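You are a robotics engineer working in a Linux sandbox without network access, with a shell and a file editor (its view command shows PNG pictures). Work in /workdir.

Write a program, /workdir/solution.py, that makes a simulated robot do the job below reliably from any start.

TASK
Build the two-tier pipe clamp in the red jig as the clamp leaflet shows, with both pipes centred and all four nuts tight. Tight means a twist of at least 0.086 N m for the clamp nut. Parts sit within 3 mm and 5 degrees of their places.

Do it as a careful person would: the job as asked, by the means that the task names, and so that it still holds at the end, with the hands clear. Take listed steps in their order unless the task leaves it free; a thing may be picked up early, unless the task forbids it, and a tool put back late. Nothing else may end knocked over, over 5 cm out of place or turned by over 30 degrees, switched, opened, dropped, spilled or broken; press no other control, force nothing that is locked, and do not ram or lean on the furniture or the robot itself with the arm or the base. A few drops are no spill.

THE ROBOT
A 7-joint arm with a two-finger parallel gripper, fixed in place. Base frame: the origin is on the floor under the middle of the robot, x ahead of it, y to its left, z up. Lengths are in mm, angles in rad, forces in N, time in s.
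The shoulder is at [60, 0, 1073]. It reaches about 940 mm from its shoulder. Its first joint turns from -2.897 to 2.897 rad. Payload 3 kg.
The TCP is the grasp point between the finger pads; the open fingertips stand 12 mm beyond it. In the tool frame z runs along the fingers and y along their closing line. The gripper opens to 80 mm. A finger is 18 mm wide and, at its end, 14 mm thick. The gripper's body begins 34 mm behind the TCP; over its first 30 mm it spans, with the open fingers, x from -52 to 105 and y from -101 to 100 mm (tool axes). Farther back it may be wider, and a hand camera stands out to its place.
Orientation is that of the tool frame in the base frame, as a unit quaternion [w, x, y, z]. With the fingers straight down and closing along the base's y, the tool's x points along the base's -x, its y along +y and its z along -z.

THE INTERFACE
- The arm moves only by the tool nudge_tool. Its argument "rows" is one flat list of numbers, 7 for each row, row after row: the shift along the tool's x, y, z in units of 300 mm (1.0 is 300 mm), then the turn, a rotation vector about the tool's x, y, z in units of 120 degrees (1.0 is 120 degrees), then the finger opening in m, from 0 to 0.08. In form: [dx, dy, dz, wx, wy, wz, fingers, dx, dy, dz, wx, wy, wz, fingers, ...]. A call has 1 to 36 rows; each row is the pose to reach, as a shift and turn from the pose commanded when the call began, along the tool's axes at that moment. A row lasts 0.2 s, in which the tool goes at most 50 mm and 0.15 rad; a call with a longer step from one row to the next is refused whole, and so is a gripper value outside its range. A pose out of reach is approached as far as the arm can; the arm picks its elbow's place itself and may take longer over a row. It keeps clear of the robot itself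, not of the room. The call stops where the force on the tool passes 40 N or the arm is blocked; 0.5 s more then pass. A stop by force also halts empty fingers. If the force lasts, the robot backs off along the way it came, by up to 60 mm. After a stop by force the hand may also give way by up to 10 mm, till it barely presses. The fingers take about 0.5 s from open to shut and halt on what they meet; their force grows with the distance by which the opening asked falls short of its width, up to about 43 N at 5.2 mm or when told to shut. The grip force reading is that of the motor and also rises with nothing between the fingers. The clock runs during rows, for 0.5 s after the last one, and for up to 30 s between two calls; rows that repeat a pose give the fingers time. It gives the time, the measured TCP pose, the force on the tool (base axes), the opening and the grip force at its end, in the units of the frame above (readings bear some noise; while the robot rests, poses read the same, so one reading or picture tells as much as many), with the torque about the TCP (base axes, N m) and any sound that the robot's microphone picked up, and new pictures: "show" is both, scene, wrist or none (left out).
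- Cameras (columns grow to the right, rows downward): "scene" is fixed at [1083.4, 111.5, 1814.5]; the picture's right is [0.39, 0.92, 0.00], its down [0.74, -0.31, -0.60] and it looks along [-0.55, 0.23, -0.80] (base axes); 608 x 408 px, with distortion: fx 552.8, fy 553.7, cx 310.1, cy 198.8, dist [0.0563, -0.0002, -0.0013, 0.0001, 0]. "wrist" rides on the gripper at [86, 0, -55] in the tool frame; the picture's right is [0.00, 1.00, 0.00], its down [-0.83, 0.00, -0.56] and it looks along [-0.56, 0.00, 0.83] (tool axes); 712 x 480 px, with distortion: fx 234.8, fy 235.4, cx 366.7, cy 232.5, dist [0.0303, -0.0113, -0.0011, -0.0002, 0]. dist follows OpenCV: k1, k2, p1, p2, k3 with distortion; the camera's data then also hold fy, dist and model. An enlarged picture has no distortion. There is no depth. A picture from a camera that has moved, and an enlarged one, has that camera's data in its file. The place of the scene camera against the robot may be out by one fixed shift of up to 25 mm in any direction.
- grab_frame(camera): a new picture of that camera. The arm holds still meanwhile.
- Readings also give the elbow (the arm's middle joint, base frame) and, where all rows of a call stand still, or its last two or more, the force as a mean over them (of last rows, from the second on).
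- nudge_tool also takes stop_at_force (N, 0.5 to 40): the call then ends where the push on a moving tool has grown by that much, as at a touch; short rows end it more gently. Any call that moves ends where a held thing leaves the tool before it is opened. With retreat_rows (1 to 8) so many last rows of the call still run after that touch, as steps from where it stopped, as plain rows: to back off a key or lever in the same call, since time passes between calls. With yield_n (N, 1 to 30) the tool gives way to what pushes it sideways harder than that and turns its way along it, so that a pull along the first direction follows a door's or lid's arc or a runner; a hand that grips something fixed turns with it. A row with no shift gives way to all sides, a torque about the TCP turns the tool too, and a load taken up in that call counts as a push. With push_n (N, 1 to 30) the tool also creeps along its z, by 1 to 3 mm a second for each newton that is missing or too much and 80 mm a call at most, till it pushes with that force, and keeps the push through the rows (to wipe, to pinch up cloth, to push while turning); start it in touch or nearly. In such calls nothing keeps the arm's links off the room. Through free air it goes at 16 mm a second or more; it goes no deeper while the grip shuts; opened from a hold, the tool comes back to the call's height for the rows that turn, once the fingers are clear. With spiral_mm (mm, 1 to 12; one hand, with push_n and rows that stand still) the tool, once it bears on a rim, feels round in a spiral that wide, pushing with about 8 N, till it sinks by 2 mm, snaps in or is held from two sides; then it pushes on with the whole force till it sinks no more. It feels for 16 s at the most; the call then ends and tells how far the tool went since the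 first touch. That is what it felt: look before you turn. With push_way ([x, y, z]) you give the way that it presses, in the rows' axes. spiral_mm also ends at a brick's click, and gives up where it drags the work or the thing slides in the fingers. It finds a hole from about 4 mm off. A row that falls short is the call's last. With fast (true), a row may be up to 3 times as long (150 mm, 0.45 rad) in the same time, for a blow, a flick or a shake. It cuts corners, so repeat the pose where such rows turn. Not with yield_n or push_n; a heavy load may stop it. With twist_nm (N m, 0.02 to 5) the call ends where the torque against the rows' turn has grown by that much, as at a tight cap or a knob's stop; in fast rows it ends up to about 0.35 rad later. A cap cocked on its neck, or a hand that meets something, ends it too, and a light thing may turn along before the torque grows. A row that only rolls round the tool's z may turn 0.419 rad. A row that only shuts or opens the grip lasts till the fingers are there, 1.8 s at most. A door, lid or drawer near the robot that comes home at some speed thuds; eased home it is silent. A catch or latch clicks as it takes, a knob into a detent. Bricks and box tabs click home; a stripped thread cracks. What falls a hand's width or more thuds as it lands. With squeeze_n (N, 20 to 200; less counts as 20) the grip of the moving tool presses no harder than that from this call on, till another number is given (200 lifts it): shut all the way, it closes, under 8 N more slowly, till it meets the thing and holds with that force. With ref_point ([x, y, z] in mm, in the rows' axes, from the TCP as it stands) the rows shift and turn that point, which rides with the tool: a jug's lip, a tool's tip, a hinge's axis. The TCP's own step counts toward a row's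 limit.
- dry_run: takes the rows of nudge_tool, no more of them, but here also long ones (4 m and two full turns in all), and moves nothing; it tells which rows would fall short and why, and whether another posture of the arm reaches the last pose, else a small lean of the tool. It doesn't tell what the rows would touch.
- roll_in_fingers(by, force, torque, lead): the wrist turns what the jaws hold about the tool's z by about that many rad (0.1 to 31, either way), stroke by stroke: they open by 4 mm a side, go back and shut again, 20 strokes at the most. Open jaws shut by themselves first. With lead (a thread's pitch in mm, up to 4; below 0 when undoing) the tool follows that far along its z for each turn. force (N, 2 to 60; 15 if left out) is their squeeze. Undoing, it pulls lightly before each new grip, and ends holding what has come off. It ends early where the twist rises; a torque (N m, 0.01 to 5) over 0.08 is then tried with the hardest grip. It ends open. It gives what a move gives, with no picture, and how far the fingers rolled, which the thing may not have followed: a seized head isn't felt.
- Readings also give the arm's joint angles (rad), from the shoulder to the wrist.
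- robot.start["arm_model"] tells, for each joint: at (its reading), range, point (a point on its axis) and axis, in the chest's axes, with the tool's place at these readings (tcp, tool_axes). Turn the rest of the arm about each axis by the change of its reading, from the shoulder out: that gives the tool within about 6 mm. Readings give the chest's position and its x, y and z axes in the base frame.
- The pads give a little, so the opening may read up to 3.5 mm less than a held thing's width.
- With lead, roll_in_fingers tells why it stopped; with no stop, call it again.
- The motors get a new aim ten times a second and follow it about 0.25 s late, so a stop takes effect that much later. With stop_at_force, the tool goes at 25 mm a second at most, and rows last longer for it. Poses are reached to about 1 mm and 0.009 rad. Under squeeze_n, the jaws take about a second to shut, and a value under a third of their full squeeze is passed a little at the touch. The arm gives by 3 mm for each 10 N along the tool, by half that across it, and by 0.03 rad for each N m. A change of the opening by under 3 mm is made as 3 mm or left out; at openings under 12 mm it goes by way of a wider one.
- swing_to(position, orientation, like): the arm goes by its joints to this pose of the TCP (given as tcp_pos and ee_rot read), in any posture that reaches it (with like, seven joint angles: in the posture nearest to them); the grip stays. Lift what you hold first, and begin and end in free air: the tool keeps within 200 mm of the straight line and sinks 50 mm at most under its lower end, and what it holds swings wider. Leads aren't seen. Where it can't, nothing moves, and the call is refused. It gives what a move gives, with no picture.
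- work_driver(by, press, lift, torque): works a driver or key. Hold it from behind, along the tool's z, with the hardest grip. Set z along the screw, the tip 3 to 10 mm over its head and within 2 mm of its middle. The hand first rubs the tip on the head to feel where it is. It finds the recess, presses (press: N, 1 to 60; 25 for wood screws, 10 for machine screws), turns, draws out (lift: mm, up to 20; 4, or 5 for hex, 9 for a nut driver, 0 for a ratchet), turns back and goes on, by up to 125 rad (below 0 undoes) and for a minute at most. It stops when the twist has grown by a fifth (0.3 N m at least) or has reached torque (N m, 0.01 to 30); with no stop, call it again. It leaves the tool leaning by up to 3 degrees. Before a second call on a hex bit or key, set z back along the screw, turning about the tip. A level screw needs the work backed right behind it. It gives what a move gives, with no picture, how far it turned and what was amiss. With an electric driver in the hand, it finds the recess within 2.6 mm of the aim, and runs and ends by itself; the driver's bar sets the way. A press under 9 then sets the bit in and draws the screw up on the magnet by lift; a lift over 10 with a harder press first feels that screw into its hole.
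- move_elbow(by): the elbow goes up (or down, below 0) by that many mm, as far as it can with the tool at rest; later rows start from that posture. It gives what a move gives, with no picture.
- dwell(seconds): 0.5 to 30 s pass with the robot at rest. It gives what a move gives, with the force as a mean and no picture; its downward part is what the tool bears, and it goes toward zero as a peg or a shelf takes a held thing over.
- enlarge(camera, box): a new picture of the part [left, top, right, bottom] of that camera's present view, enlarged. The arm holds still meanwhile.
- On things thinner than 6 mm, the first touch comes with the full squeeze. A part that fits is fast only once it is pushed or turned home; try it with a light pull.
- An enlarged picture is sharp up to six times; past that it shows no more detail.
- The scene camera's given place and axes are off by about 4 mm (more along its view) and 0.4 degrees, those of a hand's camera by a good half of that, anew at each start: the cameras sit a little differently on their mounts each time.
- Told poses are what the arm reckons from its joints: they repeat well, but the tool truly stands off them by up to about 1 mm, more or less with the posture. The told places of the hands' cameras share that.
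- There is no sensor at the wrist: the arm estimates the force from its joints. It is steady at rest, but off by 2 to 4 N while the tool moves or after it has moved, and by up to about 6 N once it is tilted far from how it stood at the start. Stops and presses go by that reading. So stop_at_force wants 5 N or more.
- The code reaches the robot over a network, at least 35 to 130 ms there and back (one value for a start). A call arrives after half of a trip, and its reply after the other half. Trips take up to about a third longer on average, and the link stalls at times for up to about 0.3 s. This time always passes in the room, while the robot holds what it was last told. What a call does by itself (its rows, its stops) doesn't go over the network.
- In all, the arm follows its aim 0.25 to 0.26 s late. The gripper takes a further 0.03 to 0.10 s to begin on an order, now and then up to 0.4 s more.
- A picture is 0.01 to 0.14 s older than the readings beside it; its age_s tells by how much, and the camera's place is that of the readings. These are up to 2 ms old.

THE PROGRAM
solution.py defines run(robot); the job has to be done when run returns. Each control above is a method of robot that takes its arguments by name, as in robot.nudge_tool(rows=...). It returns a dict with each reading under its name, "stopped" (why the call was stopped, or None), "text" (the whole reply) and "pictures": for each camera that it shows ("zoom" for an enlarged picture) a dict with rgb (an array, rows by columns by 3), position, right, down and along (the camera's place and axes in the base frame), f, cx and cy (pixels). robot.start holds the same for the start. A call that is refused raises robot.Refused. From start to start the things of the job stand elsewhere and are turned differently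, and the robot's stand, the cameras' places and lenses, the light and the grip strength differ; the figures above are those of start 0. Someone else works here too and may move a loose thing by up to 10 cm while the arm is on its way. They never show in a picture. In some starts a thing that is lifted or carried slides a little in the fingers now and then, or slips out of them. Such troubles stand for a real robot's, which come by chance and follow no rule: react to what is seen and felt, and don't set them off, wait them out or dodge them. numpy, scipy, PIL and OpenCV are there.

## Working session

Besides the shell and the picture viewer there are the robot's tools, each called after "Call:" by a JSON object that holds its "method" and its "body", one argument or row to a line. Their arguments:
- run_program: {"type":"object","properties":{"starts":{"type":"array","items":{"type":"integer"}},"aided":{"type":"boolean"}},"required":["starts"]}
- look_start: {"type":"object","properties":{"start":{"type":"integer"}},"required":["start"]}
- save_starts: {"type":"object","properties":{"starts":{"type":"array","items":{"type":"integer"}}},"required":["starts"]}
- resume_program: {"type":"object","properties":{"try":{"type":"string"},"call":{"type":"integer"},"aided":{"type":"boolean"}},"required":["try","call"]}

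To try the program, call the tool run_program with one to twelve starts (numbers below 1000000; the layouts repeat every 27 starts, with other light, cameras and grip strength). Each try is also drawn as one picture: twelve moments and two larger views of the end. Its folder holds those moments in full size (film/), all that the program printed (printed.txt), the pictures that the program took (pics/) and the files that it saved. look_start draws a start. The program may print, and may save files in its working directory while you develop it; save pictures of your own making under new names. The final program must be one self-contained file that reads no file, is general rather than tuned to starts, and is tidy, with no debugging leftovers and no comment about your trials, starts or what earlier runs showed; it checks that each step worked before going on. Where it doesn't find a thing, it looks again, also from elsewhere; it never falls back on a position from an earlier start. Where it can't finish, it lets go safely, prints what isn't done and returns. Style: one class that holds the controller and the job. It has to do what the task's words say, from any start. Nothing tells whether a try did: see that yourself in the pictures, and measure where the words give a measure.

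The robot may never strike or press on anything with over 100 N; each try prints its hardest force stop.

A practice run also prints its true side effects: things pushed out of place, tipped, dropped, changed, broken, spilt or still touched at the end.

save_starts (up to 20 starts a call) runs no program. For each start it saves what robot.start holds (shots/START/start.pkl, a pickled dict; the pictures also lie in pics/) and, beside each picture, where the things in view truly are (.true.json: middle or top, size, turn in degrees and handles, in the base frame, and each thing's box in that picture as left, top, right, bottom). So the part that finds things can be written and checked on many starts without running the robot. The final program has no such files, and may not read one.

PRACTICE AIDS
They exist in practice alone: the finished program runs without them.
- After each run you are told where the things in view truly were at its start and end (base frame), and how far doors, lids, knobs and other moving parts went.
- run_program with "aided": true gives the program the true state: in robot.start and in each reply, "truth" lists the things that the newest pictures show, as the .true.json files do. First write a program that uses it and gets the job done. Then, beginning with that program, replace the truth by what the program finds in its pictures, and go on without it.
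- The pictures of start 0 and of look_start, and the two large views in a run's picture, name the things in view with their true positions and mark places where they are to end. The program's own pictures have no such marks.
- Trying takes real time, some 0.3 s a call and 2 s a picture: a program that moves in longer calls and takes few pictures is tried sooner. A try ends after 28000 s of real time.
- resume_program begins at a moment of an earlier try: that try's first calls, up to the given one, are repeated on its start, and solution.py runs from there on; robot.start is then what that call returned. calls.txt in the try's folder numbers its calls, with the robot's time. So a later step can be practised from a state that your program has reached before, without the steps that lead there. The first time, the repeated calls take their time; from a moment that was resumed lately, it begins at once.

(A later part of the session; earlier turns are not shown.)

```bash
cd /workdir && cat src/a_geometry.py src/b_shapes.py
```

```text
"""Builds the two-tier pipe clamp in the red jig.

Every part is located by fitting its edges to enlarged pictures of the hand camera: where it lies, how it sits in
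the fingers, and where it has ended. Lengths are in mm and angles in rad; poses are 4 x 4 matrices.
"""
from contextlib import suppress
from functools import lru_cache
from itertools import count, product
from operator import itemgetter
from types import SimpleNamespace as Record

import cv2
import numpy as np
from scipy import ndimage, optimize, signal
from scipy.spatial.transform import Rotation

X, Y, Z = np.eye(3)
CORNERS = np.array(list(product((1, -1), repeat=3)))


# ---------------------------------------------------------------- poses

def turn(vector):
    return cv2.Rodrigues(np.array(vector, float))[0]


def turn_vector(rotation):
    return Rotation.from_matrix(rotation).as_rotvec()


def pose(position=(0, 0, 0), rotation=np.eye(3)):
    result = np.eye(4)
    result[:3, :3], result[:3, 3] = rotation, position
    return result


def inverse(frame):
    return pose(-frame[:3, :3].T @ frame[:3, 3], frame[:3, :3].T)


def apply(frame, points):
    return np.asarray(points, float) @ frame[:3, :3].T + frame[:3, 3]


def local(frame, points):
    return (np.asarray(points, float) - frame[:3, 3]) @ frame[:3, :3]


def shifted(frame, shift):
    return pose(frame[:3, 3] + shift, frame[:3, :3])


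def norm(vectors):
    return np.sqrt(np.sum(np.square(vectors), axis=-1))


def unit(vectors):
    return vectors / np.maximum(norm(vectors), 1e-9)[..., None]


def wrap(angle, period=2 * np.pi):
    return (angle + period / 2) % period - period / 2


def yaw_of(frame):
    return np.arctan2(frame[1, 0] - frame[0, 1], frame[0, 0] + frame[1, 1])


def tilt_of(frame):
    return np.arccos(np.clip(frame[2, 2], -1, 1))


def apart(a, b):
    """Distance and angle between two poses."""
    return norm(a[:3, 3] - b[:3, 3]), np.arccos(np.clip((np.sum(a[:3, :3] * b[:3, :3]) - 1) / 2, -1, 1))


def swing(source, target):
    """The shortest rotation that takes one direction to another."""
    axis = np.cross(source, target)
    return turn(unit(axis) * np.arctan2(norm(axis), source @ target))


# ---------------------------------------------------------------- shapes of the parts, each about its middle

def box_distance(points, middle, half):
    excess = np.abs(points - middle) - half
    return norm(np.maximum(excess, 0)) + np.minimum(excess.max(axis=-1), 0)


def rod_distance(points, middle, radius, half, axis=2):
    offset = points - middle
    side, end = norm(np.delete(offset, axis, axis=-1)) - radius, np.abs(offset[..., axis]) - half
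    return np.hypot(np.maximum(side, 0), np.maximum(end, 0)) + np.minimum(np.maximum(side, end), 0)


def quarter(points):
    return np.concatenate([np.abs(points[..., :2]), points[..., 2:]], axis=-1)


def line(a, b, step=2.5):
    """Samples of an edge: each row holds a point and the edge's direction there."""
    a, b = np.array(a, float), np.array(b, float)
    samples = max(1, int(norm(b - a) / step))
    share = (np.arange(samples)[:, None] + 0.5) / samples
    return np.hstack([a + share * (b - a), np.tile(unit(b - a), (samples, 1))])


def arc(middle, radius, u=X, v=Y, span=2 * np.pi, samples=24):
    angle = (np.arange(samples)[:, None] + 0.5) / samples * span
    return np.hstack([middle + radius * (np.cos(angle) * u + np.sin(angle) * v), np.cos(angle) * v - np.sin(angle) * u])


def mirrored(edges):
    """Edges given for one quarter of a part, completed to the whole."""
    return np.vstack([edge * np.tile([x, y, 1], 2) for edge in edges for x, y in product((1, -1), repeat=2)])


def make_shape(name, colour, half, edges, distance, **more):
    """half: half sizes; distance: signed distance from the surface; rods: round lengths, seen by their outline;
    face: height of the edges that show best from above; period: the turn about z after which it looks the same;
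    sided: whether it has an upper side; round: whether it looks the same however it is rolled about x;
    grips: rows of point, closing line, width and cost."""
    shape = dict(rods=[], face=half[2], period=np.pi, sided=True, round=False, long=max(half) > 40, grips=[])
    return Record(name=name, colour=colour, half=np.array(half, float), edges=edges, distance=distance,
                  **{**shape, **more})


def bar_shape(name, colour, height, groove=0.0):
    """A half shell with its groove upward, or a flat plate."""
    top = height / 2
    edges = [line((14.85, 34.85, -top), (14.85, 34.85, top))]
    for z, start in ((top - 0.15, groove), (0.15 - top, 0)):
        edges += [line((0, 34.85, z), (15, 34.85, z)), line((14.85, start, z), (14.85, 35, z), 2.4),
                  arc((0, STUD_Y, z), 5.65, Y, X, np.pi, 12)]
    if groove:
        edges += [line((0, groove, top), (15, groove, top)), arc((15, 0, top), groove, Y, -Z, np.pi / 2, 7)]

    def distance(points):
        block = box_distance(points, 0, (15, 35, top))
        return np.maximum(block, groove - np.hypot(points[..., 1], points[..., 2] - top)) if groove else block

    grips = [(X * x, Y, 70, abs(x) / 10) for x in (0, 6, -6)]
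    grips += [(Y * y - Z * groove / 3 * (y == 0), X, 30, 2 + abs(y) / 20) for y in (0, 14, -14, 24, -24)]
    return make_shape(name, colour, (15, 35, top), mirrored(edges), distance, sided=groove > 0, grips=grips)


def nut_shape():
    edges = [arc(Z * side * z, radius) for side in (1, -1) for z, radius in ((4, 5.26), (3.3, 4.57))]
    flat = np.vstack([line((8.5, 4.9, -3.3), (8.5, 4.9, 3.3), 1.5)]
                     + [line(*((8.5, 4.9 * y, side * (4 - 0.7 * y * y)) for y in ends), 1.1)
                        for side in (1, -1) for ends in ((-1, -1 / 3), (-1 / 3, 1 / 3), (1 / 3, 1))])
    sixths = [turn(Z * k * np.pi / 3) for k in range(6)]
    edges += [np.hstack([flat[:, :3] @ sixth.T, flat[:, 3:] @ sixth.T]) for sixth in sixths]
    normals = np.array([sixth @ X for sixth in sixths[:3]])

    def distance(points):
        outside = np.maximum(np.abs(points @ normals.T).max(axis=-1) - 8.5, np.abs(points[..., 2]) - 4)
        return np.maximum(outside, np.clip(np.abs(points[..., 2]) + 1.26, 4.57, 5.26) - norm(points[..., :2]))

    grips = [(0 * X, sixth @ across, width, cost)
             for sixth in sixths[:3] for across, width, cost in ((X, 17, 0), (Y, 19, 3))]
    grips += [(sixth @ X * 5, Z, 8, 4) for sixth in sixths]
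    return make_shape("nut", "steel", (8.5, 9.8, 4), np.vstack(edges), distance,
                      period=np.pi / 3, sided=False, grips=grips)


def stud_plate_shape():
    edges = [line(start, (65, 30, z), 4) for z in (-48, -43.4) for start in ((0, 30, z), (65, 0, z))]
    edges += [arc((STUD_X, STUD_Y, 48), 3.4), arc((STUD_X, STUD_Y, 46.4), 4.9)]
    rods = [((x, y, 27), (x, y, 45), 4.8) for x, y in STUDS]

    def distance(points):
        return np.minimum(box_distance(points, Z * -45.7, (65, 30, 2.3)),
                          rod_distance(quarter(points), (STUD_X, STUD_Y, -0.8), 5, 47.2))

    return make_shape("stud plate", "steel", (65, 30, 48), mirrored(edges), distance, rods=rods, face=-43.4,
                      grips=[(X * x - Z * 45.7, Y, 60, 0) for x in (10, -10)])


def pipe_shape(name, radius):
    """A pipe along x."""
    edges = [arc(X * end, r, Y, Z, samples=30) for end in (85, -85) for r in (radius, radius - 2.1)]
    grips = [(X * x, turn(X * roll) @ Y, 2 * radius, abs(x) / 20 + abs(roll))
             for x in (12, -12, 35, -35) for roll in (0, 0.3, -0.3, 0.6, -0.6)]
    return make_shape(name, "steel", (85, radius, radius), np.vstack(edges),
                      lambda points: rod_distance(points, 0, radius, 85, 0),
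                      rods=[((-84, 0, 0), (84, 0, 0), radius)], face=0, sided=False, round=True, grips=grips)


def jig_shape():
    edges = [line(*ends, 3) for z in (-10.5, -3.8) for ends in (((0, 43.6, z), (76, 43.6, z)),
                                                                ((77.7, 0, z), (77.7, 42, z)))]
    for x, y, z in ((65.7, 30.65, 6.8), (65.7, 30.65, 11), (71.9, 36, 11), (71.9, 36, -3.8)):
        edges += [line((37, y, z), (x - 0.7, y, z)), line((x, 0, z), (x, y, z))]
    edges += [line((36.1, 0, 6.8), (36.1, 30, 6.8)), line((36.1, 31, 11), (36.1, 36, 11)),
              line((71.9, 36, -3.8), (71.9, 36, 11))]

    def distance(points):
        ends = np.maximum(box_distance(quarter(points), X * 54, (17.9, 36, 11)),
                          -box_distance(points, Z * 16.8, (65.7, 30.65, 10)))
        return np.minimum(ends, box_distance(points, Z * -7.15, (77.7, 43.6, 3.35)))

    return make_shape("jig", "red", (78, 44, 11), mirrored(edges), distance)


def block_shape(name, half):
    edges = [line(np.multiply(half, start), half, 6) for start in ((0, 1, 1), (1, 0, 1))]
    return make_shape(name, "wood", half, mirrored(edges), lambda points: box_distance(points, 0, half))


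STUD_X, STUD_Y = 50.0, 22.5
STUDS = [(STUD_X, STUD_Y), (-STUD_X, -STUD_Y), (STUD_X, -STUD_Y), (-STUD_X, STUD_Y)]
BOARD = block_shape("board", (290, 160, 4.5))
JIG, STUD_PLATE, NUT = jig_shape(), stud_plate_shape(), nut_shape()
GREEN, BLACK = bar_shape("green half shell", "green", 20, 12.9), bar_shape("black half shell", "black", 16, 9.45)
SPACER, COVER = bar_shape("gold spacer plate", "gold", 4), bar_shape("silver cover plate", "steel", 7)
THICK_PIPE, THIN_PIPE = pipe_shape("thick pipe", 12.5), pipe_shape("thin pipe", 9)
```

```bash
cd /workdir && cat src/e_hand.py
```

```text
# ---------------------------------------------------------------- the hand

DOWN = np.diag([-1.0, 1, -1])
WIDE_OPEN, RELEASE, STAND_OFF = 80.0, 10, 45.0
EASY, OUT_OF_REACH, IMPOSSIBLE = 5, 22, 90
HAND_BODY = [((-21, -102, -48), (21, 102, -33)), ((-26, -102, -76), (26, 102, -48)),
             ((-32, -102, -112), (32, 102, -72)), ((-53, -17, -88), (-26, 17, -44)),
             ((67, -23, -92), (119, 23, -41)), ((25, -8, -100), (80, 8, -61)), ((-56, -56, -190), (56, 56, -110))]
PALM = block_shape("palm", (22, 102, 22))
WRIST_BACK, WRIST_SIDE = 207, 88
WRIST_UNDERSIDE = np.vstack([arc(Z * -64 * np.cos(angle), 64 * np.sin(angle), samples=int(32 * np.sin(angle)) + 1)
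                             for angle in np.linspace(0, np.pi / 2, 9)])[:, :3]


def hand_pose(position, heading, lean=(0, 0, 0)):
    return pose(position, turn(lean) @ turn(Z * heading) @ DOWN)


def box_surface(low, high, step):
    """Points on the sides and the front of a box."""
    axes = [np.linspace(a, b, int((b - a) / step) + 2) for a, b in zip(low, high)]
    points = np.stack(np.meshgrid(*axes), axis=-1).reshape(-1, 3)
    return points[np.any((points == low) & (Z == 0) | (points == high), axis=1)]


@lru_cache(maxsize=None)
def hand_shape(opening):
    """The hand as points on its surface, to keep it clear, and its fingers as a solid that hides things."""
    inner = opening / 2
    finger = [((-6, inner, 9), (6, inner + 13, 12)), ((-9, inner, -6), (9, inner + 14, 9.5)),
              ((-10, inner + 8, -16), (10, inner + 21, -6)), ((-11, inner + 13, -34), (11, inner + 28, -16))]
    side = np.vstack([box_surface(*box, 3.5) for box in finger])
    body = [box_surface(low, high, 7 if high[2] > -65 else 14) for low, high in HAND_BODY]

    def distance(points):
        return np.min([box_distance(quarter(points), np.add(a, b) / 2, np.subtract(b, a) / 2 + 1) for a, b in finger],
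                      axis=0)

    return Record(half=np.array([12, inner + 29, 35]), distance=distance,
                  points=np.vstack([side, side * (1, -1, 1)] + body))


def hand_screens(tool, opening):
    """The fingers and the palm, as far as they hide things from the hand camera."""
    return [thing_at(hand_shape(round(opening)), tool), thing_at(PALM, tool @ pose(Z * -54))]


def finger_marks():
    """The edges of the wide open fingers that face the hand camera."""
    ends = [((8.5, 49.5, -4.5), (8.5, 49.5, 9.5)), ((8.5, 54.35, -4.5), (8.5, 54.35, 9.5)),
            ((8.5, 42, 10), (8.5, 54, 10)), ((-8.5, 41.6, -5.4), (-8.5, 47.6, -5.4)),
            ((8, 48.05, -5.4), (-8, 48.05, -5.4))]
    edges = np.vstack([line(a, b, 0.6) for a, b in ends])
    return Record(edges=np.vstack([edges, edges * (1, -1, 1, 1, -1, 1)]), rods=[],
                  distance=lambda points: np.ones(points.shape[:-1]))


def thing_at(shape, frame, match=1.0):
    return Record(shape=shape, frame=frame, match=match)


def corners(shape, frame, margin=0.0):
    return apply(frame, CORNERS * (shape.half + margin))


def underside(shape, frame):
    return apply(frame, shape.edges[:, :3])[:, 2].min()


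def gaps(points, things, enough=8.0):
    """How near the points come to each of the things, as far as that is less than enough."""
    extents = [np.abs(thing.frame[:3, :3]) @ thing.shape.half + enough for thing in things]
    result = np.full(len(things), enough)
    for k in sorted(range(len(things)), key=lambda k: -things[k].frame[2, 3] - extents[k][2]):
        points = points[points[:, 2] < things[k].frame[2, 3] + extents[k][2]]
        near = points[np.all(np.abs(points - things[k].frame[:3, 3]) < extents[k], axis=1)]
        if len(near):
            result[k] = min(things[k].shape.distance(local(things[k].frame, near)).min(), enough)
    return result


def grasps(shape, frame, up):
    """Ways to take a part. across: its closing line; square: the way that meets its top squarely."""
    for point, closing, width, cost in shape.grips:
        point, across = apply(frame, point), frame[:3, :3] @ closing
        plumb = unit(across * across[2] - Z)
        square = unit(np.cross(across, frame[:3, 0])) if shape.round else -frame[:3, :3] @ up
        square = -square if shape.round and square[2] > 0 else square
        inward = square if square[2] < -0.6 and abs(square @ across) < 0.1 else plumb
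        ways = [turn(across * pitch) @ plumb for pitch in np.linspace(-0.8, 0.8, 9)]
        for way, side, depth in product([inward] + [way for way in ways if way @ inward < 0.998], (1, -1),
                                        (4, 6, 8.5, 10.5)):
            if way[2] < -0.6 and abs(across[2]) < 0.75:
                tool = pose(point - inward * depth, np.column_stack([np.cross(side * across, way), side * across, way]))
                yield Record(tool=tool, point=point, across=across, square=square, width=width, drawback=cost,
                             opening=min(width + RELEASE, WIDE_OPEN))


def varied(grasp, change):
    """The grasp, shifted along the pads and turned about the point that it holds."""
    rotation = grasp.tool[:3, :3] @ turn(change[2:] / 20)
    offset = local(grasp.tool, grasp.point) + (change[0], 0, change[1])
    return Record(**{**vars(grasp), "tool": pose(grasp.point - rotation @ offset, rotation)})


def held_pose(grasp, frame):
    """How a part sits in the fingers once they have squared and centred it."""
    grip, point = inverse(grasp.tool) @ frame, local(grasp.tool, grasp.point)
    across = grasp.across @ grasp.tool[:3, :3]
    return pose(point * (1, 0, 1), swing(across * np.sign(across[1]), Y)) @ shifted(grip, -point)


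def awkwardness(shape, grasp):
    """A cost that grows as the pads stand askew to the part, or hold it only by their rims."""
    x, _, z = local(grasp.tool, grasp.point)
    _, closing, way = grasp.tool[:3, :3].T
    askew, lean, skew = np.arccos(np.clip([way @ grasp.square, -way[2], abs(closing @ grasp.across)], -1, 1))
    rim = max(abs(x) - 6, 0) + max(z - 7.5 - min(shape.half[2], 3.5) * (not shape.round), 0)
    return (grasp.drawback + 3 * askew + 2 * lean + skew * (1 + 2 * skew) * grasp.width
            + abs(np.hypot(x, z) - 6) / 4 + rim * (2 + rim))


# ---------------------------------------------------------------- the leaflet

def leaflet_steps():
    """The parts that go on the stud plate, in order, each with its place in the stud plate's frame."""
    steps, level = [], -43.0
    for shell, pipe, plate in ((GREEN, THICK_PIPE, SPACER), (BLACK, THIN_PIPE, COVER)):
        for shape, rotation in ((shell, np.eye(3)), (pipe, np.eye(3)), (shell, OVERTURNED), (plate, np.eye(3))):
            half = 0 if shape.round else shape.half[2]
            places = (0,) if shape.round else (STUD_X, -STUD_X)
            steps += [thing_at(shape, pose((x, 0, level + half), rotation)) for x in places]
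            level += 2 * half
    return steps + [thing_at(NUT, pose((x, y, level + NUT.half[2]))) for x, y in STUDS]


def goes_on_studs(shape):
    return not shape.long


def entry_height(step):
    """How far above its place a part first meets the studs, the jig's rim or its grooves."""
    return STUD_PLATE.half[2] - underside(step.shape, step.frame) if goes_on_studs(step.shape) else 12


STEPS = [thing_at(STUD_PLATE, np.eye(4))] + leaflet_steps()
KINDS = [STUD_PLATE, GREEN, BLACK, SPACER, COVER, THICK_PIPE, THIN_PIPE, NUT]
IN_JIG = pose(Z * 55)
# The blocks that some parts are laid out on or between: the offset along the part's x and the half sizes.
SUPPORTS = {SPACER.name: [(0, (6, 30, 8))], COVER.name: [(0, (6, 30, 8))],
            STUD_PLATE.name: [(x, (12, 28, 10)) for x in (45, -45)],
            **{pipe.name: [(x, (10, pipe.half[1] + 9, 8)) for x in (63, -63)] for pipe in (THICK_PIPE, THIN_PIPE)}}
THREAD_PITCH, NUT_TORQUE = 1.5, 0.18
```

```bash
cd /workdir && cat src/f_job.py
```

```text
class ClampBuilder:
    """Drives the arm and does the job. A step that goes wrong raises RuntimeError and is tried anew."""

    def __init__(self, robot):
        self.robot = robot
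        self.read(robot.start)
        self.aim, self.opening = self.tool, WIDE_OPEN
        self.shoulder = np.add(robot.start["chest position"], robot.start["arm_model"]["point"][0])
        self.wide = make_view(robot.start["pictures"]["wrist"])
        self.mount, self.correction = inverse(self.tool) @ self.wide.told, np.eye(4)
        self.jig = self.board = self.clamp = self.clutter = self.held = None
        self.loose, self.supports, self.built = [], [], []
        self.spoilt_grasps, self.unreachable, self.doubts = [], [], []

    # ------------------------------------------------------------ moving

    def read(self, reply):
        w, *xyz = reply["ee_rot"]
        self.reply, self.tool = reply, pose(reply["tcp_pos"], Rotation.from_quat([*xyz, w]).as_matrix())
        return reply["stopped"]

    def bearing(self, point):
        return np.arctan2(*(point - self.shoulder)[1::-1])

    def wrist_turn(self, tool):
        """How far the last joint stands from its middle, roughly."""
        return wrap(yaw_of(tool[:3, :3] @ DOWN) - self.bearing(tool[:3, 3]) - np.pi / 4)

    def wrist_pose(self, position, wrist_turn, lean=(0, 0, 0)):
        return hand_pose(position, wrist_turn + self.bearing(position) + np.pi / 4, lean)

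    def strain(self, tool):
        """A cost that grows toward the limits of the arm, where it is OUT_OF_REACH."""
        x, y, z = local(tool, self.shoulder)
        stretch = np.hypot(z + WRIST_BACK, np.hypot(x, y) - WRIST_SIDE)
        wrist_out = norm((apply(tool, -WRIST_BACK * Z) - self.shoulder)[:2])
        spare = np.array([(718 - stretch) / 25, (2.7 - abs(self.wrist_turn(tool))) / 0.4, (wrist_out - 235) / 55])
        refusals = sum(np.exp(-norm(np.divide(apart(tool, other), (20, 0.12))) ** 2) for other in self.unreachable)
        return np.sum(2 * np.maximum(1 - spare, 0) + 100 * np.maximum(0.2 - spare, 0)) + OUT_OF_REACH * refusals

    def effort(self, tool):
        return self.strain(tool) + 0.3 * abs(self.wrist_turn(tool) - self.wrist_turn(self.aim))

    def between(self, a, b, step=45.0):
        """Poses along the straight way from a to b, with the wrist turning the way its range allows."""
        ends = [(tool[:3, 3], self.wrist_turn(tool), turn_vector(swing(Z, -tool[:3, 2]))) for tool in (a, b)]
        for rows in count(int(apart(a, b)[0] / step) + 1):
            path = [self.wrist_pose(*(p + (q - p) * row / rows for p, q in zip(*ends))) for row in range(rows + 1)]
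            if all(apart(*pair)[1] < 0.147 for pair in zip(path, path[1:])):
                return path[1:]

    def path_through(self, stops, step=45.0):
        legs = [(a, b) for a, b in zip((self.aim, *stops), stops) if not np.allclose(a, b)]
        return [tool for leg in legs for tool in self.between(*leg, step)] or [self.aim]

    def rows(self, path):
        steps = [inverse(self.aim) @ tool for tool in path]
        return np.ravel([np.r_[step[:3, 3] / 300, turn_vector(step[:3, :3]) / np.radians(120), self.opening / 1000]
                         for step in steps]).tolist()

    def can_follow(self, *stops):
        path = self.path_through(stops)
        return "fall short" not in self.robot.dry_run(rows=self.rows(path[::-1 - len(path) // 36][::-1]))["text"]

    def send(self, path, **options):
        """Runs along the poses; tells why it stopped early, if it did."""
        for first in range(0, len(path), 20):
            stretch = path[first:first + 20]
            stopped = self.read(self.robot.nudge_tool(rows=self.rows(stretch), **options))
            if stopped or "push_n" in options or np.any(apart(self.tool, stretch[-1]) > np.array((5, 0.05))):
                self.aim = self.tool
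                return stopped or "the arm fell short"
            self.aim = stretch[-1]
        return None

    def move(self, *stops):
        stopped = self.send(self.path_through(stops))
        if stopped:
            raise RuntimeError(stopped)

    def move_exactly(self, target):
        self.move(target)
        for _ in range(3):
            if np.all(apart(self.tool, target) < np.array((0.4, 0.006))):
                break
            self.move(target @ inverse(self.tool) @ self.aim)

    def feel_way(self, target, force=8.0):
        """Moves gently till the target or a touch; tells by how much the hand stayed short."""
        self.send(self.between(self.aim, target, 5.0), stop_at_force=force)
        return max(local(self.tool, target[:3, 3])[2], 0.0)

    def set_fingers(self, opening, **options):
        self.opening = opening
        self.send([self.aim], **options)

    def arm_points(self, tool, *openings):
        """Points on the hand, with the fingers at these openings, and under the end of the forearm."""
        back = apply(tool, -WRIST_BACK * Z)
        axis = unit(np.cross(tool[:3, 2], self.shoulder - back))
        wrist = back + WRIST_SIDE * np.cross(axis, tool[:3, 2])
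        bulges = [0, 70 * axis, -70 * axis, 70 * unit(self.shoulder - wrist)]
        return np.vstack([apply(tool, hand_shape(round(opening)).points) for opening in openings]
                         + [wrist + bulge + WRIST_UNDERSIDE for bulge in bulges])

    def outline(self, tool):
        """Points on the arm and on what it holds."""
        if self.held is None:
            return self.arm_points(tool, self.opening)
        load = apply(tool @ self.held.frame, self.held.shape.edges[:, :3])
        return np.vstack([self.arm_points(tool, self.held.width), load])

    def raised(self, tool):
        """The pose, lifted till the hand and its load pass over everything on the board, and kept within reach."""
        top = max(corners(thing.shape, thing.frame)[:, 2].max() for thing in self.things())
        tool = shifted(tool, Z * max(top + 18 - self.outline(tool)[:, 2].min(), 0))
        inward = turn(Z * self.bearing(tool[:3, 3])) @ -X
        return min((shifted(tool, inward * back) for back in range(0, 60, 5)), key=lambda at: self.strain(at) > EASY)

    def routes(self, target):
        """Ways up and across to above the target; those on which the hand turns with the most room come first."""
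        if self.board is None:
            return [[]]
        up, over = self.raised(self.aim), self.raised(target)
        middle = np.r_[self.board.frame[:2, 3], max(up[2, 3], over[2, 3])]
        routes = [[up, over]] + [[up, *(self.raised(self.carried(end, place)) for end in (up, over)), over]
                                 for place in (up[:3, 3], over[:3, 3], middle)]

        def risk(route):
            path = [tool for leg in zip(route, route[1:]) for tool in self.between(*leg)[::2]]
            return max(self.intrusion(self.outline(tool)) + self.strain(tool) for tool in path) // 5

        return sorted(routes, key=risk)

    def travel(self, target, *onward):
        """Goes to the target if the arm can get there, and from there to the onward poses; tells whether it did."""
        route = next((route for route in self.routes(target) if self.can_follow(*route, target, *onward)), None)
        if route is None:
            self.unreachable.append(onward[0] if onward else target)
        elif self.intrusion(self.outline(target)) == 0:
            self.move(*route, target)
        else:
            self.move(*route)
            if self.feel_way(target, 10.0) > 4:
                raise RuntimeError("the hand met something beside the board")
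        return route is not None

    def retreat(self):
        """Lifts the hand, toward one side if the arm cannot go straight up."""
        ways = [self.raised(shifted(self.aim, (x, y, 0))) for x, y in product((0, 50, -50), repeat=2)]
        self.send(self.path_through([next(filter(self.can_follow, ways), ways[0])], 20))

    def carried(self, tool, position):
        """The same pose of the wrist at another place."""
        return pose(position, turn(Z * (self.bearing(position) - self.bearing(tool[:3, 3]))) @ tool[:3, :3])

    # ------------------------------------------------------------ keeping clear

    def assembly(self):
        return [self.jig] + [thing_at(step.shape, self.clamp @ step.frame) for step in self.built]

    def things(self):
        return [self.board] + self.assembly() + self.loose + self.supports

    def ground(self, point):
        """The height of the board or the bench under a point."""
        on_board = np.all(np.abs(local(self.board.frame, point)[:2]) < BOARD.half[:2])
        return self.board.frame[2, 3] + BOARD.half[2] * (1 if on_board else -1)

    def intrusion(self, points):
        """How deep the points reach into the space that unknown things may fill."""
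        if self.clutter is None:
            return 0.0
        within = local(self.board.frame, points)
        cells = np.clip((within[:, :2] + MAP_HALF) / CELL, 0, np.array(self.clutter.shape[::-1]) - 1).astype(int)
        heights = self.clutter[cells[:, 1], cells[:, 0]]
        return np.max((heights + 5 - within[:, 2] - BOARD.half[2]) * (heights > 0), initial=0.0)

    def crowding(self, points, things):
        """A cost that grows as the points near things, and steeply where they reach into one."""
        near = np.append(gaps(points, things), min(points[:, 2].min() - self.board.frame[2, 3] + BOARD.half[2], 8))
        intrusion = self.intrusion(points)
        return (np.sum(3 / np.maximum(near, 0.5) - 3 / 8 + 10 * np.maximum(0.5 - near, 0))
                + intrusion * (0.2 + intrusion / 150))

    # ------------------------------------------------------------ looking

    def look(self, points, screens=()):
        """An enlarged picture of the hand camera that takes in the points."""
        self.wide.camera, size = self.tool @ self.mount @ self.correction, self.wide.size
        pixels = np.clip(project(self.wide, points), 0, size)
        low, high = pixels.min(axis=0), pixels.max(axis=0)
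        span = size * np.clip(max((high - low) / size), 1 / 6, 1)
        corner = np.clip((low + high - span) / 2, 0, size - span)
        reply = self.robot.enlarge(camera="wrist", box=np.r_[corner, corner + span].astype(int).tolist())
        view = make_view(reply["pictures"]["zoom"], self.correction)
        view.screens = [*hand_screens(self.tool, self.reply["finger_gap"]), *screens]
        return view

    def look_at(self, shape, frame, margin=8.0, screens=()):
        return self.look(corners(shape, frame, margin), screens)

    def view_from_above(self, point, distance=300.0, headings=np.arange(12) * np.pi / 6):
        """Brings the camera as squarely over a point as the arm and the surroundings allow."""
        outward, options = turn(Z * self.bearing(point)) @ X, []
        for heading, lean, slant in product(headings, np.arange(-1, 5) * 0.2, (0, 0.15, 0.3, -0.15, -0.3)):
            rotation = hand_pose(point, heading, np.cross(outward, Z) * lean)[:3, :3]
            sight, rotation = unit(rotation[:, 2] + slant * outward), rotation @ turn(Y * 0.22)
            tool = pose(point - distance * sight - rotation @ self.mount[:3, 3], rotation)
            if -0.32 < sight @ rotation[:, 0] < -0.12 and self.strain(tool) < EASY:
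                cost = 10 * np.arccos(-sight[2]) + self.effort(tool) + 0.1 * self.intrusion(self.outline(tool))
                options.append((cost, tool))
        if not any(self.travel(tool) for _, tool in sorted(options, key=itemgetter(0))[:12]):
            raise RuntimeError("no view of that place is within reach")

    def calibrate_camera(self):
        """Learns how the camera sits on the hand from where it sees the fingers."""
        self.set_fingers(WIDE_OPEN)
        for _ in range(4):
            view = self.look(apply(self.tool, CORNERS * (14, 62, 16)))
            view.screens = []
            guesses = [self.tool @ pose(shift) for shift in product((0, -4, 4), (0, -3, 3), (0, -4, 4, -8, 8))]
            seen, match = best_fit(view, finger_marks(), guesses, slack=(5, 5, 5, 0.002, 0.002, 0.002))
            if match > 0.6:
                self.correction = inverse(view.told) @ self.tool @ inverse(seen) @ view.camera
                return
            self.move(self.wrist_pose(self.aim[:3, 3] + 10 * Z, wrap(self.wrist_turn(self.aim) + 0.8, 4.0)))
        raise RuntimeError("the hand camera does not show the fingers")

    def find_jig(self):
        """Follows up red patches in both cameras, from one place of the hand after another."""
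        home = self.aim
        for swung in (0, 0.6, -0.6, 1.2, -1.2):
            self.move(self.carried(home, self.shoulder + turn(Z * swung) @ (home[:3, 3] - self.shoulder)))
            for camera, correction in (("scene", np.eye(4)), ("wrist", self.correction)):
                view = make_view(self.robot.grab_frame(camera=camera)["pictures"][camera], correction)
                for patch in red_patches(view)[:2]:
                    if norm((patch[:3, 3] - self.shoulder)[:2]) < 850 and self.confirm_jig(patch, home[2, 3]):
                        return
        raise RuntimeError("the red jig is not to be seen")

    def confirm_jig(self, patch, least_height):
        across = yaw_of(patch) + np.array((1, -1)) * np.pi / 2
        self.view_from_above(patch[:3, 3], max(least_height + 90 - patch[2, 3], 380), across)
        whole = make_view(self.robot.grab_frame(camera="wrist")["pictures"]["wrist"], self.correction)
        for rough in red_patches(whole)[:2]:
            view = self.look_at(JIG, rough, 25)
            guesses = [shifted(rough, (rough[:3, 3] - view.camera[:3, 3]) * share) for share in np.arange(-3, 4) * 0.04]
            frame, match = best_fit(view, JIG, guesses, slack=LEVEL, reaches=(6, 4, 3, 2, 1.2, 0.7, 0.5))
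            board, board_match = board_around(whole, frame)
            if match > FAIR_FIT and board_match > 0.35:
                self.jig, self.board = thing_at(JIG, frame), thing_at(BOARD, board)
                if local(board, self.shoulder)[1] > 0:
                    self.board.frame = board @ pose(rotation=turn(Z * np.pi))
                return True
        return False

    def missing(self, shape, match=0.0):
        needed = sum(step.shape is shape for step in STEPS[len(self.built):])
        return needed - sum(thing.shape is shape and thing.match > match for thing in self.loose)

    def rivals(self, shape, frame):
        """The known things that take up the room which a part in this pose would need."""
        core = apply(frame, shape.edges[:, :3] * ((0.8, 0.8, 1) if shape is STUD_PLATE else (0.8, 0.6, 0.5)))
        return [thing for thing in self.loose + self.assembly()[2:]
                if np.mean(box_distance(local(thing.frame, core), 0, thing.shape.half) < 0) > 0.25]

    def explained(self, shape, frame, match=GOOD_FIT):
        return any(thing.match >= match for thing in self.rivals(shape, frame))

    def locate(self, view, shape, guess):
        """Fits a loose part. Nuts and pipes tell their distance poorly, so they are rather taken to touch the ground."""
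< truncated lines 273-498 >
...t lays the held part on a free spot, as nearly the right way up as it can."""
        shape, grip, things = self.held.shape, self.held.frame, self.things()
        spots = apply(self.board.frame, level_grid((-266, -126), (267, 127), 14, BOARD.half[2]).reshape(-1, 3))
        room = np.min([thing.shape.distance(local(thing.frame, spots + 4 * Z)) for thing in things[1:]], axis=0)
        costs = (0.2 * np.maximum(shape.half.max() + 25 - room, 0) + norm(spots - self.aim[:3, 3]) / 300
                 + 0.1 * np.maximum(190 - norm(spots - self.jig.frame[:3, 3]), 0)
                 + 0.05 * np.maximum(np.abs(norm((spots - self.shoulder)[:, :2]) - 550) - 170, 0))
        best = Record(cost=IMPOSSIBLE)
        for spot, spot_cost in sorted(zip(spots, costs), key=lambda option: option[1])[:120]:
            for yaw, share in product(np.arange(12) * np.pi / 6 + yaw_of(self.board.frame), np.linspace(0, 0.9, 7)):
                flat = turn(Z * yaw) @ step.frame[:3, :3] @ grip[:3, :3].T
                eased = turn_vector(swing(flat[:, 2], -Z)) * share
                lie = pose(spot, turn(eased) @ turn(Z * yaw) @ step.frame[:3, :3])
                lie = shifted(lie, Z * (spot[2] + 1 - self.outline(lie @ inverse(grip))[:, 2].min()))
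                tool, drop = lie @ inverse(grip), underside(shape, lie) - spot[2]
                cost = spot_cost + 12 * norm(eased) + drop + self.effort(tool)
                if cost < best.cost and tool[2, 2] < -0.6:
                    if np.all(np.abs(local(self.board.frame, corners(shape, lie, 8))[:, :2]) < BOARD.half[:2]):
                        cost += self.crowding(self.arm_points(tool, self.held.width + RELEASE), things)
                        cost += self.crowding(apply(lie, shape.edges[:, :3] * (1.4, 1.4, 1)) + 8 * Z, things[1:])
                        best = min(best, Record(cost=cost, tool=tool), key=lambda option: option.cost)
            if best.cost < spot_cost + 5:
                break
        if best.cost == IMPOSSIBLE:
            raise RuntimeError(f"there is no room to lay the {shape.name} down")
        return best.tool

    # ------------------------------------------------------------ handling

    def choose(self, step):
        """The part that suits the step best."""
        def cost(part):
            wrong_way = part.shape.sided and part.frame[2, 2] * step.frame[2, 2] < 0.5
            return wrong_way * (10 - 3 * part.frame[2, 2] * step.frame[2, 2]) + apart(part.frame, self.clamp)[0] / 300

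        if self.missing(step.shape) > 0:
            self.search(step.shape)
        parts = [part for part in self.loose if part.shape is step.shape]
        if not parts:
            raise RuntimeError(f"no {step.shape.name} is to be found")
        return min(parts, key=cost)

    def check_place(self, part):
        self.forget(part)
        view = self.look_at(part.shape, part.frame, 16, self.assembly() + self.loose)
        frame, match = self.locate(view, part.shape, part.frame)
        if match < (POOR_FIT if part.shape.long and apart(frame, part.frame)[0] < 4 else FAIR_FIT):
            self.doubt(part)
            raise RuntimeError(f"the {part.shape.name} was no longer where it had been seen")
        part.frame, part.match = frame, match
        self.loose.append(part)

    def approach(self, part, step):
        """Looks at a part from close by till the hand is ready over it; gives the grasp."""
        looks = 0
        for _ in range(12):
            grasp = self.plan_grasp(part, step)
            ready, onward = grasp.tool @ pose(Z * -STAND_OFF), (grasp.tool, self.raised(grasp.tool))
            if looks and np.all(apart(self.aim, ready) < np.array((16, 0.25))) and self.can_follow(*onward):
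                return grasp
            self.move(self.raised(self.aim))
            self.opening = grasp.opening
            self.spoilt_grasps.append(grasp.tool)
            if self.travel(ready, *onward):
                looks += 1
                if looks > 3:
                    return grasp
                self.check_place(part)
            self.spoilt_grasps.pop()
        raise RuntimeError(f"the arm cannot reach the {part.shape.name}")

    def take(self, part, step):
        grasp = self.approach(part, step)
        self.opening = grasp.opening
        self.spoilt_grasps.append(grasp.tool)
        self.move_exactly(grasp.tool @ pose(Z * -min(part.shape.half[2] + 10, 22)))
        if self.feel_way(grasp.tool @ inverse(self.tool) @ self.aim) > 2.5:
            self.move(grasp.tool @ pose(Z * -STAND_OFF))
            raise RuntimeError(f"the hand met something on its way to the {part.shape.name}")
        self.set_fingers(0.0)
        if abs(self.reply["finger_gap"] - grasp.width + 1) > 3:
            self.set_fingers(grasp.opening)
            raise RuntimeError(f"the fingers missed the {part.shape.name}")
        self.spoilt_grasps.pop()
        self.forget(part)
        grasp.tool = self.tool
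        self.held = Record(shape=part.shape, frame=held_pose(grasp, part.frame), width=grasp.width)
        self.move(shifted(self.aim, 12 * Z), self.raised(shifted(self.aim, 12 * Z)))

    def let_go(self):
        """Opens the fingers just clear of the held part; tells where it was."""
        frame = self.tool @ self.held.frame
        self.set_fingers(min(self.held.width + RELEASE, WIDE_OPEN))
        self.held = None
        return frame

    def set_down(self, step):
        """Lays the held part on a free spot, from where it can be taken in a better way."""
        for _ in range(10):
            target = self.plan_setting_down(step)
            if self.travel(shifted(target, 12 * Z), target, self.raised(target)):
                break
        else:
            raise RuntimeError(f"the arm reaches no place to lay the {step.shape.name} down")
        self.feel_way(target, 6.0)
        frame = levelled(upright(step.shape, self.let_go()))
        drop = underside(step.shape, frame) - self.ground(frame[:3, 3])
        self.loose.append(thing_at(step.shape, shifted(frame, -drop * Z)))

    def hover(self, step):
        """Holds the part right over its place, measuring both; gives the plan, or None if the grip will not do."""
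        top, measured = STUD_PLATE.half[2] if self.built else JIG.half[2] - IN_JIG[2, 3], False
        for _ in range(6):
            plan = self.plan_fitting(step, self.held.frame, self.held.width)
            if plan is None:
                return None
            seated = self.clamp @ plan.place @ inverse(self.held.frame)
            target = shifted(seated, Z * (top + 20 - underside(step.shape, step.frame)))
            if measured and np.all(apart(self.tool, target) < np.array((5, 0.06))):
                return plan
            measured = self.travel(target, seated, target)
            if measured and not self.measure_load():
                return None
            if measured and not self.measure_clamp() and not self.find_clamp():
                self.set_down(step)
                self.find_clamp()
                raise RuntimeError("the jig was no longer where it had been seen")
        return None

    def lower(self, step, plan):
        """Lowers the held part to where it is let go, feeling for the way in if it lands on a rim."""
        shape, entry = step.shape, entry_height(step)
        seated = self.clamp @ plan.place @ inverse(self.held.frame)
        self.move_exactly(shifted(seated, Z * (entry + 4)))
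        target = shifted(seated, Z * (entry - 2 if shape is NUT else plan.fall))
        short = self.feel_way(target @ inverse(self.tool) @ self.aim, 6.0 if shape is NUT else 8.0)
        if short > (1.5 if shape is STUD_PLATE else 2.5) and not shape.round and shape is not NUT and not self.is_empty():
            if self.tool[2, 3] - seated[2, 3] > entry - 3 or shape is STUD_PLATE:
                self.send([self.aim] * 2, push_n=8, spiral_mm=3, push_way=(-self.aim[2, :3]).tolist())
            if shape is not STUD_PLATE:
                self.feel_way(shifted(self.aim, Z * min(target[2, 3] - self.tool[2, 3], 0)), 12.0)
        highest = entry + 1.5 if shape is NUT else entry - 5 if goes_on_studs(shape) else 3.5
        if self.is_empty() or self.tool[2, 3] - seated[2, 3] > highest:
            raise RuntimeError(f"the {shape.name} did not go in")

    def seating(self, step):
        """Looks how a part sits: its offset along the clamp, or None if it is not in its place.
        If it is seen close to its place, it then counts as a loose part again."""
        shape = step.shape
        self.move(self.raised(shifted(self.aim, 30 * Z)))
        for again in (False, True):
            if shape.round:
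                across = yaw_of(self.clamp) + np.array((1, -1)) * np.pi / 2
                self.view_from_above(apply(self.clamp, step.frame[:3, 3]), 220 if again else 180, across + 0.4 * again)
            elif again:
                self.view_from_above(self.clamp[:3, 3], 200, yaw_of(self.aim[:3, :3] @ DOWN) + np.arange(1.5, 5, 0.5))
            if not self.measure_clamp(thing_at(shape, self.clamp @ step.frame)):
                continue
            seat = self.clamp @ step.frame
            view = self.look_at(shape, seat, 12, self.assembly())
            guesses = [shifted(seat, Z * rise) for rise in range(5, 30, 5)]
            slides = [seat @ pose(X * x) for x in range(-12, 13, 3)]
            frame, match = best_fit(view, shape, slides, slack=STANDING) if shape.round else fit(view, shape, seat)
            if match < FAIR_FIT:
                frame, match = refit(view, shape, frame, guesses + slides)
            frame = upright(shape, frame)
            offset, slack = local(seat, frame[:3, 3]), (14 if shape.round else 2, 2, 2)
            if match > POOR_FIT and np.all(np.abs(offset) < slack) and apart(frame, seat)[1] < 0.05:
                return offset[0]
            if again and match > FAIR_FIT and not self.explained(shape, frame):
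                self.loose.append(thing_at(shape, frame))
        return None

    def release(self, step):
        """Lets the part go and tells whether it sits in its place; a pipe is slid along its grooves till centred."""
        hold = self.tool
        self.let_go()
        opening = self.opening
        for tolerance in (0.8, 1.0, 1.5, 2.0):
            offset = self.seating(step)
            if offset is None or not step.shape.round or abs(offset) < tolerance:
                return offset is not None
            if not self.travel(shifted(hold, 25 * Z), hold) or self.feel_way(hold) > 2.5:
                break
            self.set_fingers(0.0)
            self.move_exactly(shifted(self.tool, -offset * self.clamp[:3, 0]))
            self.set_fingers(opening)
        return False

    def roll(self, angle, **options):
        """Turns the nut in strokes; tells whether the twist rose to the torque asked for."""
        stopped = self.read(self.robot.roll_in_fingers(by=angle, lead=np.sign(angle) * THREAD_PITCH, **options))
        self.aim, self.opening = self.tool, self.reply["finger_gap"]
        return bool(stopped) and "torque" in stopped

    def screw_down(self, step):
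        """Runs the nut down till it is seen on its plate and twice takes the full torque; else takes it off again."""
        seat, tightenings, jams = apply(self.clamp, step.frame[:3, 3]), 0, 0
        for _ in range(9):
            tight = self.roll(5 * np.pi, torque=NUT_TORQUE)
            nut = self.tool @ self.held.frame
            view = self.look_at(NUT, nut, 10)
            guesses = [shifted(nut, Z * rise) for rise in (0, -2, 2, 4)]
            seen, match = best_fit(view, NUT, guesses, slack=(0.3, 0.3, 10, 0.01, 0.01, 0.3), reaches=fit_reaches(NUT))
            height = (seen if match > POOR_FIT else nut)[2, 3]
            down = height < seat[2] + 1.5
            tightenings, jams = (tightenings + down, jams + (not down)) if tight else (0, 0)
            if match < POOR_FIT or tightenings == 2:
                self.set_fingers(0.0)
                if self.reply["finger_gap"] < 14:
                    self.let_go()
                    raise RuntimeError("the nut has fallen off its stud")
                self.set_fingers(self.held.width + RELEASE)
            if tightenings == 2:
                self.held = None
                return
            if jams == 3:
                break
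            self.move(shifted(self.aim, Z * (max(height, seat[2]) + 10.3 - self.tool[2, 3])))
        for _ in range(3):
            self.roll(-5 * np.pi, torque=2 * NUT_TORQUE)
            if self.opening < 20:
                self.opening = 0.0
                break
        raise RuntimeError("the nut did not run down its stud")

    # ------------------------------------------------------------ the job

    def try_step(self, step):
        if self.held is not None and self.is_empty():
            over_its_place = norm((self.let_go() - self.clamp @ step.frame)[:2, 3]) < 10
            if over_its_place and not step.shape.round and step.shape is not NUT and self.seating(step) is not None:
                return
        if self.held is None:
            self.take(self.choose(step), step)
            self.measure_load()
        plan = self.hover(step)
        if plan is None:
            self.set_down(step)
            raise RuntimeError(f"the {step.shape.name} could not be fitted as it was held")
        self.lower(step, plan)
        if step.shape is NUT:
            self.screw_down(step)
            return
        if not self.release(step):
            raise RuntimeError(f"the {step.shape.name} does not sit in its place")

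    def do_step(self, step):
        self.spoilt_grasps = []
        for tries_left in reversed(range(12)):
            try:
                self.try_step(step)
                self.built.append(step)
                return
            except (RuntimeError, self.robot.Refused):
                if not tries_left:
                    raise
            self.retreat()

    def withdraw(self):
        """Lays down what is still held and takes the hand clear."""
        if self.held is not None:
            self.set_down(STEPS[len(self.built)])
        if self.board is not None:
            self.move(self.raised(self.aim), self.raised(shifted(self.raised(self.aim), 80 * Z)))

    def build(self):
        try:
            self.calibrate_camera()
            self.find_jig()
            self.place_clamp(self.jig.frame @ IN_JIG)
            self.survey()
            for step in STEPS:
                self.do_step(step)
        except (RuntimeError, self.robot.Refused) as trouble:
            print(f"Stopped: {trouble}. Not fitted: {', '.join(step.shape.name for step in STEPS[len(self.built):])}.")
        try:
            self.withdraw()
        except (RuntimeError, self.robot.Refused) as trouble:
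            print(f"The hand is not clear: {trouble}.")


def run(robot):
    ClampBuilder(robot).build()
```

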